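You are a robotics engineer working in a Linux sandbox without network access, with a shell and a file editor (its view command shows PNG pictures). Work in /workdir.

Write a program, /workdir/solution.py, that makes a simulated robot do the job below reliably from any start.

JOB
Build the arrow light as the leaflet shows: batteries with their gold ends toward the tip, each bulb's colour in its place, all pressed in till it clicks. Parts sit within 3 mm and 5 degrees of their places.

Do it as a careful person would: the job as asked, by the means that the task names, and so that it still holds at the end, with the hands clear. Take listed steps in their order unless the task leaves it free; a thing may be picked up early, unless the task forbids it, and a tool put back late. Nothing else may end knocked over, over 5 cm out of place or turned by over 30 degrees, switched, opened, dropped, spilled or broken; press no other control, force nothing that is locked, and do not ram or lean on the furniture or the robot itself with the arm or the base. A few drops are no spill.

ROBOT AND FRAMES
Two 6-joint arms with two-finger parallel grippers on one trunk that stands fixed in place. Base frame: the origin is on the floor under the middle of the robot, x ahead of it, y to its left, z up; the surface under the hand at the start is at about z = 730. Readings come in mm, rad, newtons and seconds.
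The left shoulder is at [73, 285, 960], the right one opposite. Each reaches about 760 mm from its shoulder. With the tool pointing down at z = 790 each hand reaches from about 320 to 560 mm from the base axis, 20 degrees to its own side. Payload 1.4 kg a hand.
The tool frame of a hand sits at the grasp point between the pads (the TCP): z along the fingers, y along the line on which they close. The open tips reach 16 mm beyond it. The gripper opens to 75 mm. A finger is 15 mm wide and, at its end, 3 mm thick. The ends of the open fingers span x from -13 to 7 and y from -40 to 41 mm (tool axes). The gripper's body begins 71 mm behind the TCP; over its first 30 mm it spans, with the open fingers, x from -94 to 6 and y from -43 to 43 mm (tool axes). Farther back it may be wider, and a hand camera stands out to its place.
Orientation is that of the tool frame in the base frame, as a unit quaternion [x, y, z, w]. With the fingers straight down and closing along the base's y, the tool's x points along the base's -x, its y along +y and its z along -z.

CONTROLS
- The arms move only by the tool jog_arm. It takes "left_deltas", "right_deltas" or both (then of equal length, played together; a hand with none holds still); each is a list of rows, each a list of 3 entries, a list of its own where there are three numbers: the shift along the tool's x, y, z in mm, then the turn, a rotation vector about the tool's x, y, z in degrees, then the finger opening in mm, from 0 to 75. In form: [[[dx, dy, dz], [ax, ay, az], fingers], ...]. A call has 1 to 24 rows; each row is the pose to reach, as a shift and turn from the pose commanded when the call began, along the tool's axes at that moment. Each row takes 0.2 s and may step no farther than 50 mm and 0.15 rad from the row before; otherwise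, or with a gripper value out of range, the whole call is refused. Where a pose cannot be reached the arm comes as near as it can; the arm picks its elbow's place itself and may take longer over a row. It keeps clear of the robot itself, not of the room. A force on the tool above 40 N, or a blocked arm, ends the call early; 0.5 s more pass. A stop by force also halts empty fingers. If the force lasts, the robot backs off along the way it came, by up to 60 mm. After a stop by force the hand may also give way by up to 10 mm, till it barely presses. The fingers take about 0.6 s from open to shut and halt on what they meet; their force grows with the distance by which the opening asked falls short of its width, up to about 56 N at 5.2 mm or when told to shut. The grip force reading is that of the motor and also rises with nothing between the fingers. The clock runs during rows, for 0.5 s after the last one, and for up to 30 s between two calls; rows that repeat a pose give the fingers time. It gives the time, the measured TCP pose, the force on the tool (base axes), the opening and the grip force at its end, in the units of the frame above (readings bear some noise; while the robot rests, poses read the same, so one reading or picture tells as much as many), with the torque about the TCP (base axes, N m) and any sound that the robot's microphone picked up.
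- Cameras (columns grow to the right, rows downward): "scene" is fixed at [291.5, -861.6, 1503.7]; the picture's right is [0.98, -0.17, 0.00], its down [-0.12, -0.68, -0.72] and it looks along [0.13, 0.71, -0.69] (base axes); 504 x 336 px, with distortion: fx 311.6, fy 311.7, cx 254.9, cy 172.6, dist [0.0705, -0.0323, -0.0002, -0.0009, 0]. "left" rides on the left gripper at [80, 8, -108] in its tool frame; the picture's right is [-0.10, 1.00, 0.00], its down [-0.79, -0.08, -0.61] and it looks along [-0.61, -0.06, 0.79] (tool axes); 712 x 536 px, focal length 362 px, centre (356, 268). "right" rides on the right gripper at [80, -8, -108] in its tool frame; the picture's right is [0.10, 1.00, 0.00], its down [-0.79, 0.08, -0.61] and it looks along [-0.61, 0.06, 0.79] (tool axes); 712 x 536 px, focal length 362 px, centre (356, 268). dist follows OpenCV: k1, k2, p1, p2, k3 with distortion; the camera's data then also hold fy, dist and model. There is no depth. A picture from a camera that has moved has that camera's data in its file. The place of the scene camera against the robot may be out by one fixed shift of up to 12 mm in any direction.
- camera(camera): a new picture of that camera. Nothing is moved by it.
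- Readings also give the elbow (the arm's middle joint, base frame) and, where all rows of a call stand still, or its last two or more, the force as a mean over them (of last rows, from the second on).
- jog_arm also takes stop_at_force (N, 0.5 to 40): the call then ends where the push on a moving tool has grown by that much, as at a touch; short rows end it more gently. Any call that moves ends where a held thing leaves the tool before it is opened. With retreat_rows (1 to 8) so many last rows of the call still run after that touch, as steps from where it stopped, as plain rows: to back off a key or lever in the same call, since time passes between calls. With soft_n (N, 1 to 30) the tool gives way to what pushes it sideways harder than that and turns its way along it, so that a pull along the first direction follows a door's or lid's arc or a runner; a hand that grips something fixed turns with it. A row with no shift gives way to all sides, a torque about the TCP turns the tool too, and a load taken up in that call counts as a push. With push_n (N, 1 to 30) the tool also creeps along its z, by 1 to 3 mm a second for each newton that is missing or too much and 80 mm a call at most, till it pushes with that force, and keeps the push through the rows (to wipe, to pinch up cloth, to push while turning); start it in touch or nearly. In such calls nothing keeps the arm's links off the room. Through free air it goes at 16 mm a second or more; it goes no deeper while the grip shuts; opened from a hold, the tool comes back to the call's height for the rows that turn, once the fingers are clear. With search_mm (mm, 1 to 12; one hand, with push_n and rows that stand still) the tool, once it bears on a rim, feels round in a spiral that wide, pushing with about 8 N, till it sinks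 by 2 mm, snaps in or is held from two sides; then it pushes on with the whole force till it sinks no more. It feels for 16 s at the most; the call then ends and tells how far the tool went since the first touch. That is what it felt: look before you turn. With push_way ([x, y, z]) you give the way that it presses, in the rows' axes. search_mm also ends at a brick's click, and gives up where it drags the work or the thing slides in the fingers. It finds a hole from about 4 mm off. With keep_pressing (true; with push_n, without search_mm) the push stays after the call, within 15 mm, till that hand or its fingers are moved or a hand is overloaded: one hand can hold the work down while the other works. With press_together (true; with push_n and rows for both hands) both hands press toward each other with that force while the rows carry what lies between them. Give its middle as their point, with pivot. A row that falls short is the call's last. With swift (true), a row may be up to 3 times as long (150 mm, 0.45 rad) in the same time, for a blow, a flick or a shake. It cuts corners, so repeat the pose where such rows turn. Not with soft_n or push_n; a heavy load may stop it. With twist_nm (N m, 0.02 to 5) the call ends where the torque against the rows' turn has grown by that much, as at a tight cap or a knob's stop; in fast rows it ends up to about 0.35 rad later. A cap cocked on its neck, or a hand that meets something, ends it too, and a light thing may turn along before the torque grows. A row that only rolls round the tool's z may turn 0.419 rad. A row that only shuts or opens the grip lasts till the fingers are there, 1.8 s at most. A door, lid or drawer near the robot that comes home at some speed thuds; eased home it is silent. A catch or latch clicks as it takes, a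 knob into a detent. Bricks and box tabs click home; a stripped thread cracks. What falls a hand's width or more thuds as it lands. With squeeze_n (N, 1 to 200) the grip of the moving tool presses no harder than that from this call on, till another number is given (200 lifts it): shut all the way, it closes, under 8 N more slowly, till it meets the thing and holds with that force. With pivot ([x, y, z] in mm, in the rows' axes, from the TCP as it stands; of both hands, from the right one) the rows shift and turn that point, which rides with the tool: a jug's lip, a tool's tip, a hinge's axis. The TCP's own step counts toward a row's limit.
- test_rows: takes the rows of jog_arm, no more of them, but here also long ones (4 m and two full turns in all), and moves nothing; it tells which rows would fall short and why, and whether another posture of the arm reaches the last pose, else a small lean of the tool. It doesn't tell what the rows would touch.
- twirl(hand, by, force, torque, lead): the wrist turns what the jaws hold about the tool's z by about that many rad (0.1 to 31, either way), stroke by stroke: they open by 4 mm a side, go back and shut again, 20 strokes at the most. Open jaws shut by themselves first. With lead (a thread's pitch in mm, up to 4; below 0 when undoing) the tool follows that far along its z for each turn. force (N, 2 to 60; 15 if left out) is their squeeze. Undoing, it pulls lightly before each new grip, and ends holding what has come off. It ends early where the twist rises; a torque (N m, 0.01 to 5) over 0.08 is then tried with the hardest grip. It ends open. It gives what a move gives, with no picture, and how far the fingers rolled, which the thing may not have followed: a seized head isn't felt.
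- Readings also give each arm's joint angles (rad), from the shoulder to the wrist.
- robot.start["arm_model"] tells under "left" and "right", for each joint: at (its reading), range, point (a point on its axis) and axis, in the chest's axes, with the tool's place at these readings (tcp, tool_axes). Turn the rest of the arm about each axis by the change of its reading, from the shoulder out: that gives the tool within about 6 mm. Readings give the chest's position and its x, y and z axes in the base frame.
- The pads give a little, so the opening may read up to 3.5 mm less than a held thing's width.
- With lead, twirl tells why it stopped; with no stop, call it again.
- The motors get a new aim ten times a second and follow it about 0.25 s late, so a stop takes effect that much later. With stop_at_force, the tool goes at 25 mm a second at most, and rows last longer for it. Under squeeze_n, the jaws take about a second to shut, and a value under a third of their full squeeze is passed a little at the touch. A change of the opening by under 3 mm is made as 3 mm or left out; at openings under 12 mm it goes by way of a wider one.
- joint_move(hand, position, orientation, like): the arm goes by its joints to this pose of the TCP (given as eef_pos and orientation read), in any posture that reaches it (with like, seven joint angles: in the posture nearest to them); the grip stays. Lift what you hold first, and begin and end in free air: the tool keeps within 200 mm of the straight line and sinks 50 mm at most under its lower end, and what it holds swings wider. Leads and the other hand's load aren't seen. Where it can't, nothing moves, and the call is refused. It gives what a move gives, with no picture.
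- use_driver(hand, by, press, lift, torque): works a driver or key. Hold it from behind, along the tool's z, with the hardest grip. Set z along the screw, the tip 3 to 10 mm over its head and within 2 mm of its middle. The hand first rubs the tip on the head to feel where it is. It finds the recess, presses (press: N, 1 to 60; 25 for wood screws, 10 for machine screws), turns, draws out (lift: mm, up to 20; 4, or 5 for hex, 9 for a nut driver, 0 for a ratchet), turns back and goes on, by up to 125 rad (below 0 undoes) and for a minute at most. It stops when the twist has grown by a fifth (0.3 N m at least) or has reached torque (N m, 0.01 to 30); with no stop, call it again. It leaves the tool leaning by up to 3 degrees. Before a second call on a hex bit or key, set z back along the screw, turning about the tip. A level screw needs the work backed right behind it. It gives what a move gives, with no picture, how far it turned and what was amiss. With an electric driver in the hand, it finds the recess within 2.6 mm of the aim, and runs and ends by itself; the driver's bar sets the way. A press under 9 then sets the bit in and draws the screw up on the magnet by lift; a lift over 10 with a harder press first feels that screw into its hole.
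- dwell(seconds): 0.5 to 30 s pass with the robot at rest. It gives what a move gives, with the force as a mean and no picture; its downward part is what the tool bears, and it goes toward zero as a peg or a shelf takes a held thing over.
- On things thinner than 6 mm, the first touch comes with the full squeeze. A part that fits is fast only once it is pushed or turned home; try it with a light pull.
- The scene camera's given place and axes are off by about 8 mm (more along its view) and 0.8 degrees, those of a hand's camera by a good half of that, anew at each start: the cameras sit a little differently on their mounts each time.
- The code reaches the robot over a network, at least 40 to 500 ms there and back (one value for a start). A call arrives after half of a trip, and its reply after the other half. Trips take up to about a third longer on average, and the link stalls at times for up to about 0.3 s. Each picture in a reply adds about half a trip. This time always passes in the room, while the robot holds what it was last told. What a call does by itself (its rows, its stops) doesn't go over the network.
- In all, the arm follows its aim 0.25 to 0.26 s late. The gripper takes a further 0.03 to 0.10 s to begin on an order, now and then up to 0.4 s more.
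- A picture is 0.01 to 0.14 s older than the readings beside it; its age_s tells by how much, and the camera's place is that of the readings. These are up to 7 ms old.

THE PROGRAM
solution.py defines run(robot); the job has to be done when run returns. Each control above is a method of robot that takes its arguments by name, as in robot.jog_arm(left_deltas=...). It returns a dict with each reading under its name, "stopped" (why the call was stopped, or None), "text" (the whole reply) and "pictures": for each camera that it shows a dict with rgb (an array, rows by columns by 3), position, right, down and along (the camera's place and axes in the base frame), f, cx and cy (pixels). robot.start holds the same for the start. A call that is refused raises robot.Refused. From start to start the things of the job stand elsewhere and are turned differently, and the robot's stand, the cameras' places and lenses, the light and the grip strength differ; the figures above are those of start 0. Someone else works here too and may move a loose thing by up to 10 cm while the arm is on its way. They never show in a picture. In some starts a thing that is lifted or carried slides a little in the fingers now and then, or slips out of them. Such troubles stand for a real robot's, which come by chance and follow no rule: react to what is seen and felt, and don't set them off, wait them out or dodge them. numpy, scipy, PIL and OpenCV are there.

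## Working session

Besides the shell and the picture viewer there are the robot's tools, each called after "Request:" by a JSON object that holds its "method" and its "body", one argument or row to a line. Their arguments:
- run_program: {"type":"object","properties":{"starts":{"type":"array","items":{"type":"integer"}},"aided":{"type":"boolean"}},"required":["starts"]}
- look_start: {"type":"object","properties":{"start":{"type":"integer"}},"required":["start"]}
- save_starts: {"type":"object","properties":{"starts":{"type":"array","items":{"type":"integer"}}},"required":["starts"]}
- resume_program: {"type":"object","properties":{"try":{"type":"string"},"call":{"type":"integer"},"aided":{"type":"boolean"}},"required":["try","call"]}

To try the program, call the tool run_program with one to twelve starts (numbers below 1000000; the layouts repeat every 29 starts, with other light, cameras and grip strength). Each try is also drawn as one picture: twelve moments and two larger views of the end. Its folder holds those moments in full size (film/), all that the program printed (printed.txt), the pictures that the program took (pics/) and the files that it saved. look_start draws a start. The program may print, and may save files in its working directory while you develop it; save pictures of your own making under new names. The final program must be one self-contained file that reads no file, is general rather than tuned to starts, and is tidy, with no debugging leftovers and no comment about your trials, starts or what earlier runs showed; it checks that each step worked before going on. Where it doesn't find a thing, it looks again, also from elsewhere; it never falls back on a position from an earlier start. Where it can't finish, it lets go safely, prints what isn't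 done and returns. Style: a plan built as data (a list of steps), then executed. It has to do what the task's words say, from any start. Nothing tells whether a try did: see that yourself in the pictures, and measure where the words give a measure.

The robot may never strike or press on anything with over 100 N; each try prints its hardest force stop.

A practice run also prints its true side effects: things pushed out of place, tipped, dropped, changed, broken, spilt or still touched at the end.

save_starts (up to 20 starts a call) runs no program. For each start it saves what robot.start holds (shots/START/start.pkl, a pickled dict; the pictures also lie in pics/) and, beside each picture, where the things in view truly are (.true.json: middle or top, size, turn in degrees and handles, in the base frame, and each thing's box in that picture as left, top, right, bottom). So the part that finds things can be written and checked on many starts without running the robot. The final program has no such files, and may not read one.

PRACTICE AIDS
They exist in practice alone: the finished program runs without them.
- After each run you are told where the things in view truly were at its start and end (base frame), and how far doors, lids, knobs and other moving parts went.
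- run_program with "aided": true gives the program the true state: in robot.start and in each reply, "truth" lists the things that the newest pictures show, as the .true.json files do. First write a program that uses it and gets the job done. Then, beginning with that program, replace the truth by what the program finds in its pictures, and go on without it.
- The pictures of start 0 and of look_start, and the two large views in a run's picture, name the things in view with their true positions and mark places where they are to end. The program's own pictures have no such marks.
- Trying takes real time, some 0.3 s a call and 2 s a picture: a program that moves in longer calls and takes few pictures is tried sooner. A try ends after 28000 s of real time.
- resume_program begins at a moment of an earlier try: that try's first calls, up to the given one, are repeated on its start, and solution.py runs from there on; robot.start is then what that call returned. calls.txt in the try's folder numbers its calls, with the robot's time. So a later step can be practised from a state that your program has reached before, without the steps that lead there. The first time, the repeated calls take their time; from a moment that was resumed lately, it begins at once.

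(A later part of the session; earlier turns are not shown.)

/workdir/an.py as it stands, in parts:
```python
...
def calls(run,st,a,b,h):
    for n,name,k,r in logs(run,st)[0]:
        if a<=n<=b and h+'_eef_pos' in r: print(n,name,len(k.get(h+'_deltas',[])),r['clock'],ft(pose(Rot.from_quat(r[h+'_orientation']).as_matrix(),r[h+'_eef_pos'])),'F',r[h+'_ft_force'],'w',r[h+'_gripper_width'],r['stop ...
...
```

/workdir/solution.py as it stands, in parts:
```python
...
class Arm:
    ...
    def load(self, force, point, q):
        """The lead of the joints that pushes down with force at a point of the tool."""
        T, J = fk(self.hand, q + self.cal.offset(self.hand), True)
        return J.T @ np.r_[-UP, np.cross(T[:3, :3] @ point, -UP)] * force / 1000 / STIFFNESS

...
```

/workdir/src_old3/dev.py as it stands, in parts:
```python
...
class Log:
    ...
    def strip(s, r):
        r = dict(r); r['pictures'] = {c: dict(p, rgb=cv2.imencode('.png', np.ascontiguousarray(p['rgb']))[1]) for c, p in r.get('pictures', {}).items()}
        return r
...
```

View /workdir/runs/053_start134/film.png

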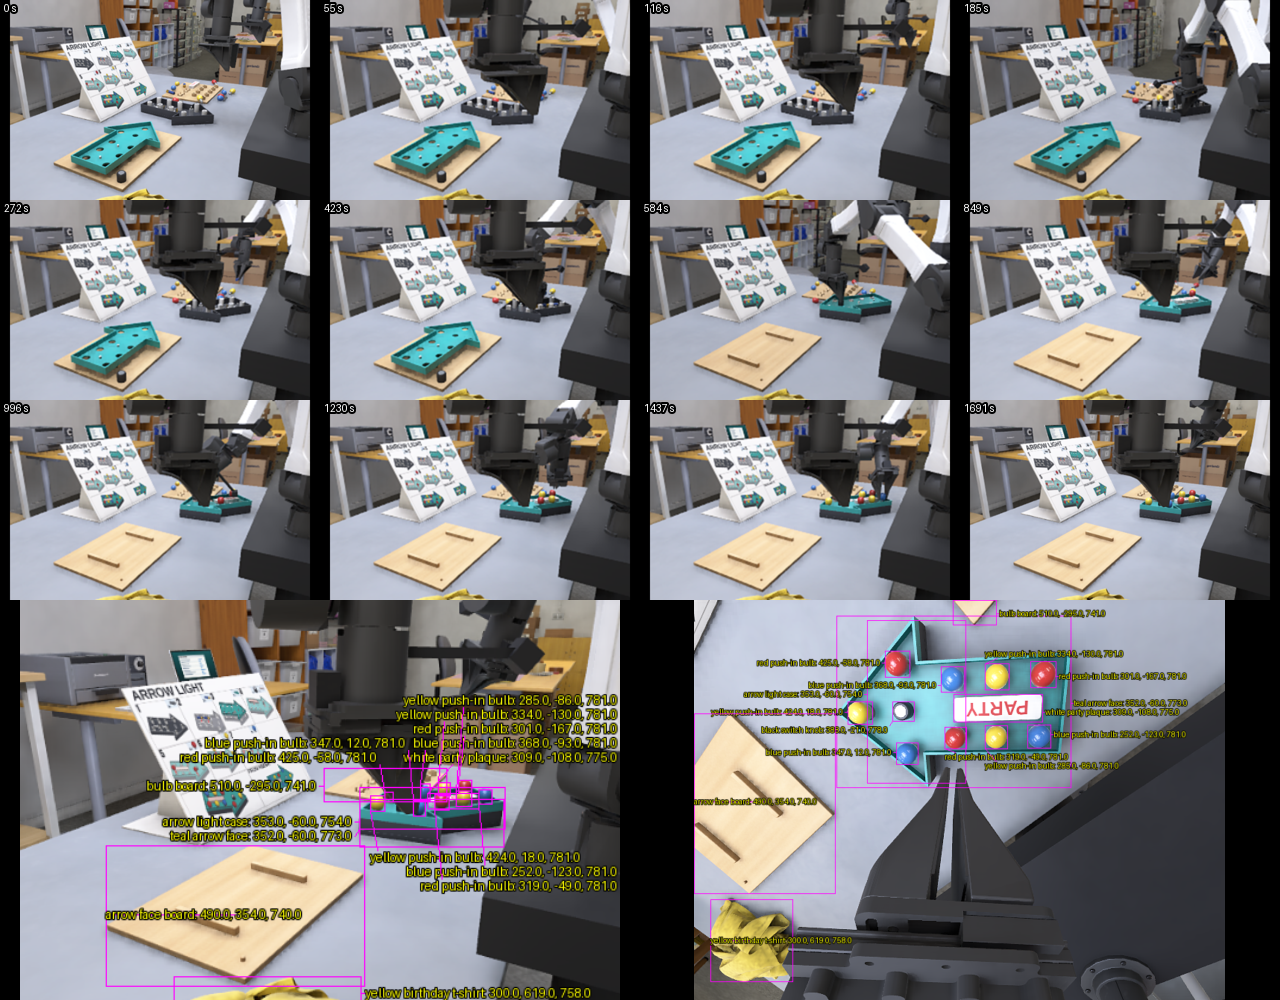

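View /workdir/runs/053_start131/film.png

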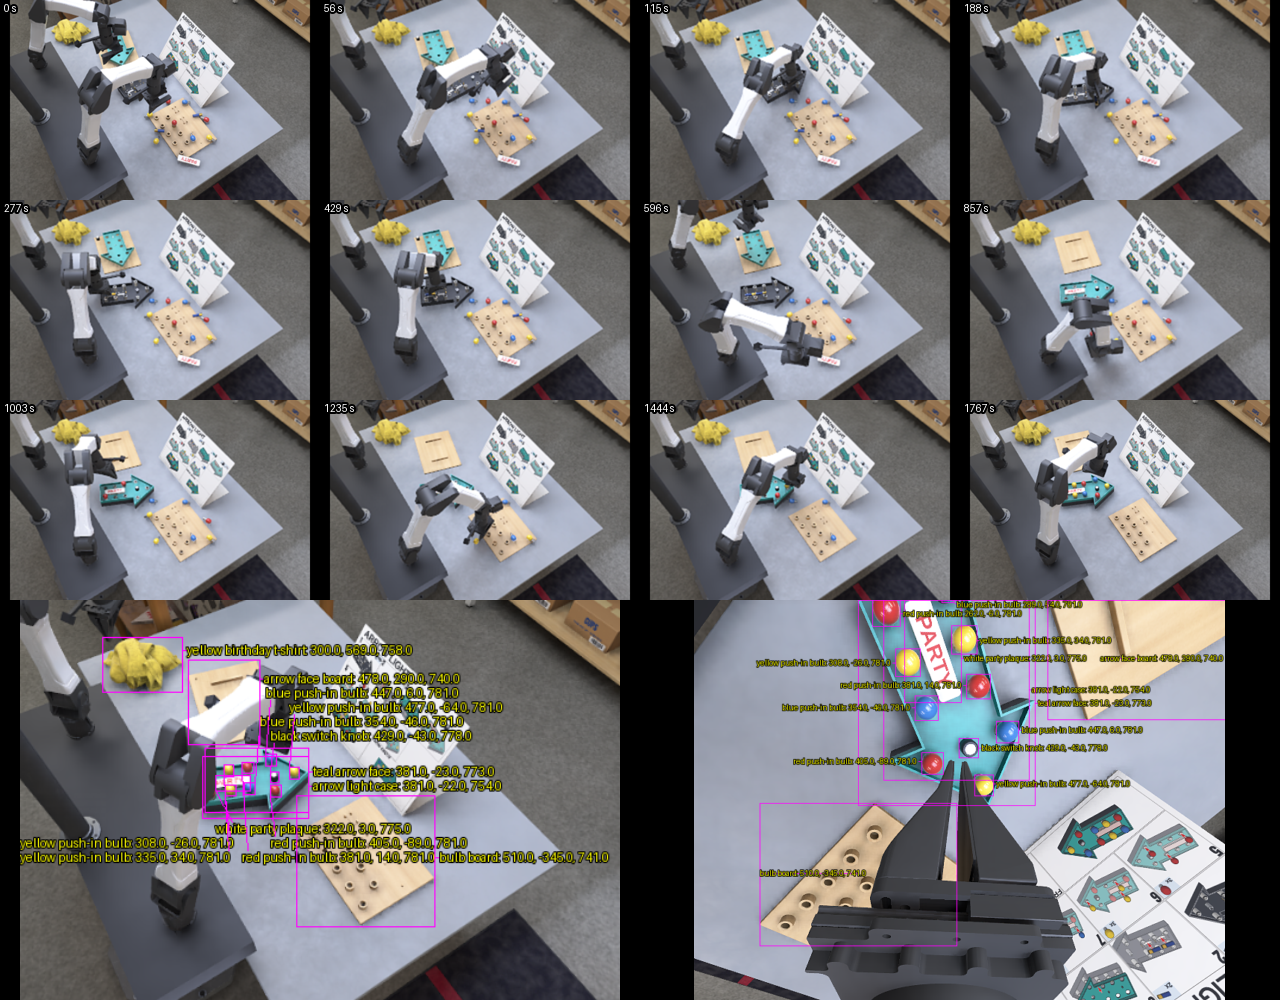

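```bash
cd /workdir && sed -n '/^def run/,$p' solution.py; grep -n "def park" -A22 solution.py | head -60; python3 - <<'PY'
import glob,json,numpy as np
for d in sorted(glob.glob('runs/053_start*')):
    out=[]
    for h in ('left','right'):
        F=sorted(glob.glob(d+f'/pics/*_{h}.json'),key=lambda f:int(f.split('/')[-1].split('_')[0]))
        j=json.load(open(F[-1])); out.append((h,F[-1].split('/')[-1][:3],np.round(j['position']).tolist()))
    print(d[-3:],out, open(d+'/calls.txt').read().strip().split('\n')[-3:])
PY
```

```text
def run(robot):
    job = Job(robot)
    done = list(itertools.takewhile(job.do, PLAN))
    undone = job.review() if job.placed else []
    job.finish()
    left = [step.name for step in PLAN if step in undone or step not in done]
    print('Not done: ' + ', '.join(left) if left else 'The arrow light is built.')
128 [('left', '301', [326.0, 33.0, 983.0]), ('right', '876', [303.0, -75.0, 1121.0])] ['819 1490.7 s joint_move', '820 1491.8 s jog_arm', '821 1492.7 s joint_move']
129 [('left', '308', [423.0, -10.0, 975.0]), ('right', '861', [274.0, 98.0, 988.0])] ['804 1520.4 s joint_move', '805 1522.8 s jog_arm', '806 1523.8 s joint_move']
130 [('left', '341', [378.0, 29.0, 978.0]), ('right', '968', [257.0, 114.0, 989.0])] ['908 1508.9 s joint_move', '909 1511.3 s jog_arm', '910 1512.1 s joint_move']
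131 [('left', '419', [425.0, -37.0, 976.0]), ('right', '100', [274.0, 67.0, 980.0])] ['948 1763.8 s joint_move', '949 1766.0 s jog_arm', '950 1766.9 s joint_move']
132 [('left', '286', [400.0, -24.0, 985.0]), ('right', '887', [421.0, -85.0, 988.0])] ['828 1576.1 s joint_move', '829 1578.7 s jog_arm', '830 1579.7 s joint_move']
133 [('left', '294', [409.0, -20.0, 979.0]), ('right', '859', [263.0, -11.0, 975.0])] ['799 1685.8 s joint_move', '800 1688.3 s jog_arm', '801 1689.5 s joint_move']
134 [('left', '348', [356.0, -3.0, 987.0]), ('right', '963', [334.0, -112.0, 1129.0])] ['903 1689.2 s joint_move', '904 1690.3 s jog_arm', '905 1691.3 s joint_move']
135 [('left', '276', [396.0, -4.0, 990.0]), ('right', '917', [466.0, -144.0, 981.0])] ['859 1568.0 s joint_move', '860 1570.3 s jog_arm', '861 1571.1 s joint_move']
136 [('left', '293', [420.0, 1.0, 962.0]), ('right', '904', [272.0, 99.0, 998.0])] ['846 1404.4 s joint_move', '847 1406.8 s jog_arm', '848 1407.6 s joint_move']
137 [('left', '325', [385.0, -62.0, 968.0]), ('right', '924', [346.0, -57.0, 980.0])] ['864 1601.5 s joint_move', '865 1603.4 s jog_arm', '866 1604.3 s joint_move']
138 [('left', '379', [382.0, -5.0, 967.0]), ('right', '941', [318.0, -107.0, 1117.0])] ['881 1540.7 s joint_move', '882 1541.8 s jog_arm', '883 1542.7 s joint_move']
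139 [('left', '307', [402.0, -21.0, 984.0]), ('right', '841', [315.0, 67.0, 978.0])] ['784 1290.6 s joint_move', '785 1292.4 s jog_arm', '786 1293.2 s joint_move']
```

```bash
cd /workdir && grep -n "def finish" -A24 solution.py; grep -n -E "def (rise|withdraw|rest|home|stow|aside|up)\b" -A14 solution.py | head -90; grep -n -E "^(CLEAR|HIGH|TABLE|SAFE|TRAVEL)" solution.py
```

```text
2502:    def finish(self):
2503-        """Takes the working hand well clear; the other one is at rest already."""
2504-        arm = self.arm
2505-        arm.sure = False
2506-        try:
2507-            arm.travel(arm.viewpoint(self.case[:3, 3], 400) if self.placed else REST[arm.hand])
2508-        except Failed as trouble:
2509-            print(f'The {arm.hand} hand did not get clear: {trouble}')
2510-
2511-
2512-def run(robot):
2513-    job = Job(robot)
2514-    done = list(itertools.takewhile(job.do, PLAN))
2515-    undone = job.review() if job.placed else []
2516-    job.finish()
2517-    left = [step.name for step in PLAN if step in undone or step not in done]
2518-    print('Not done: ' + ', '.join(left) if left else 'The arrow light is built.')
242:TABLE_COLOUR = np.array([163., 167, 181])
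578:TABLE = 730.
721:CLEAR, HEAVY = TABLE + 90, 5.
```

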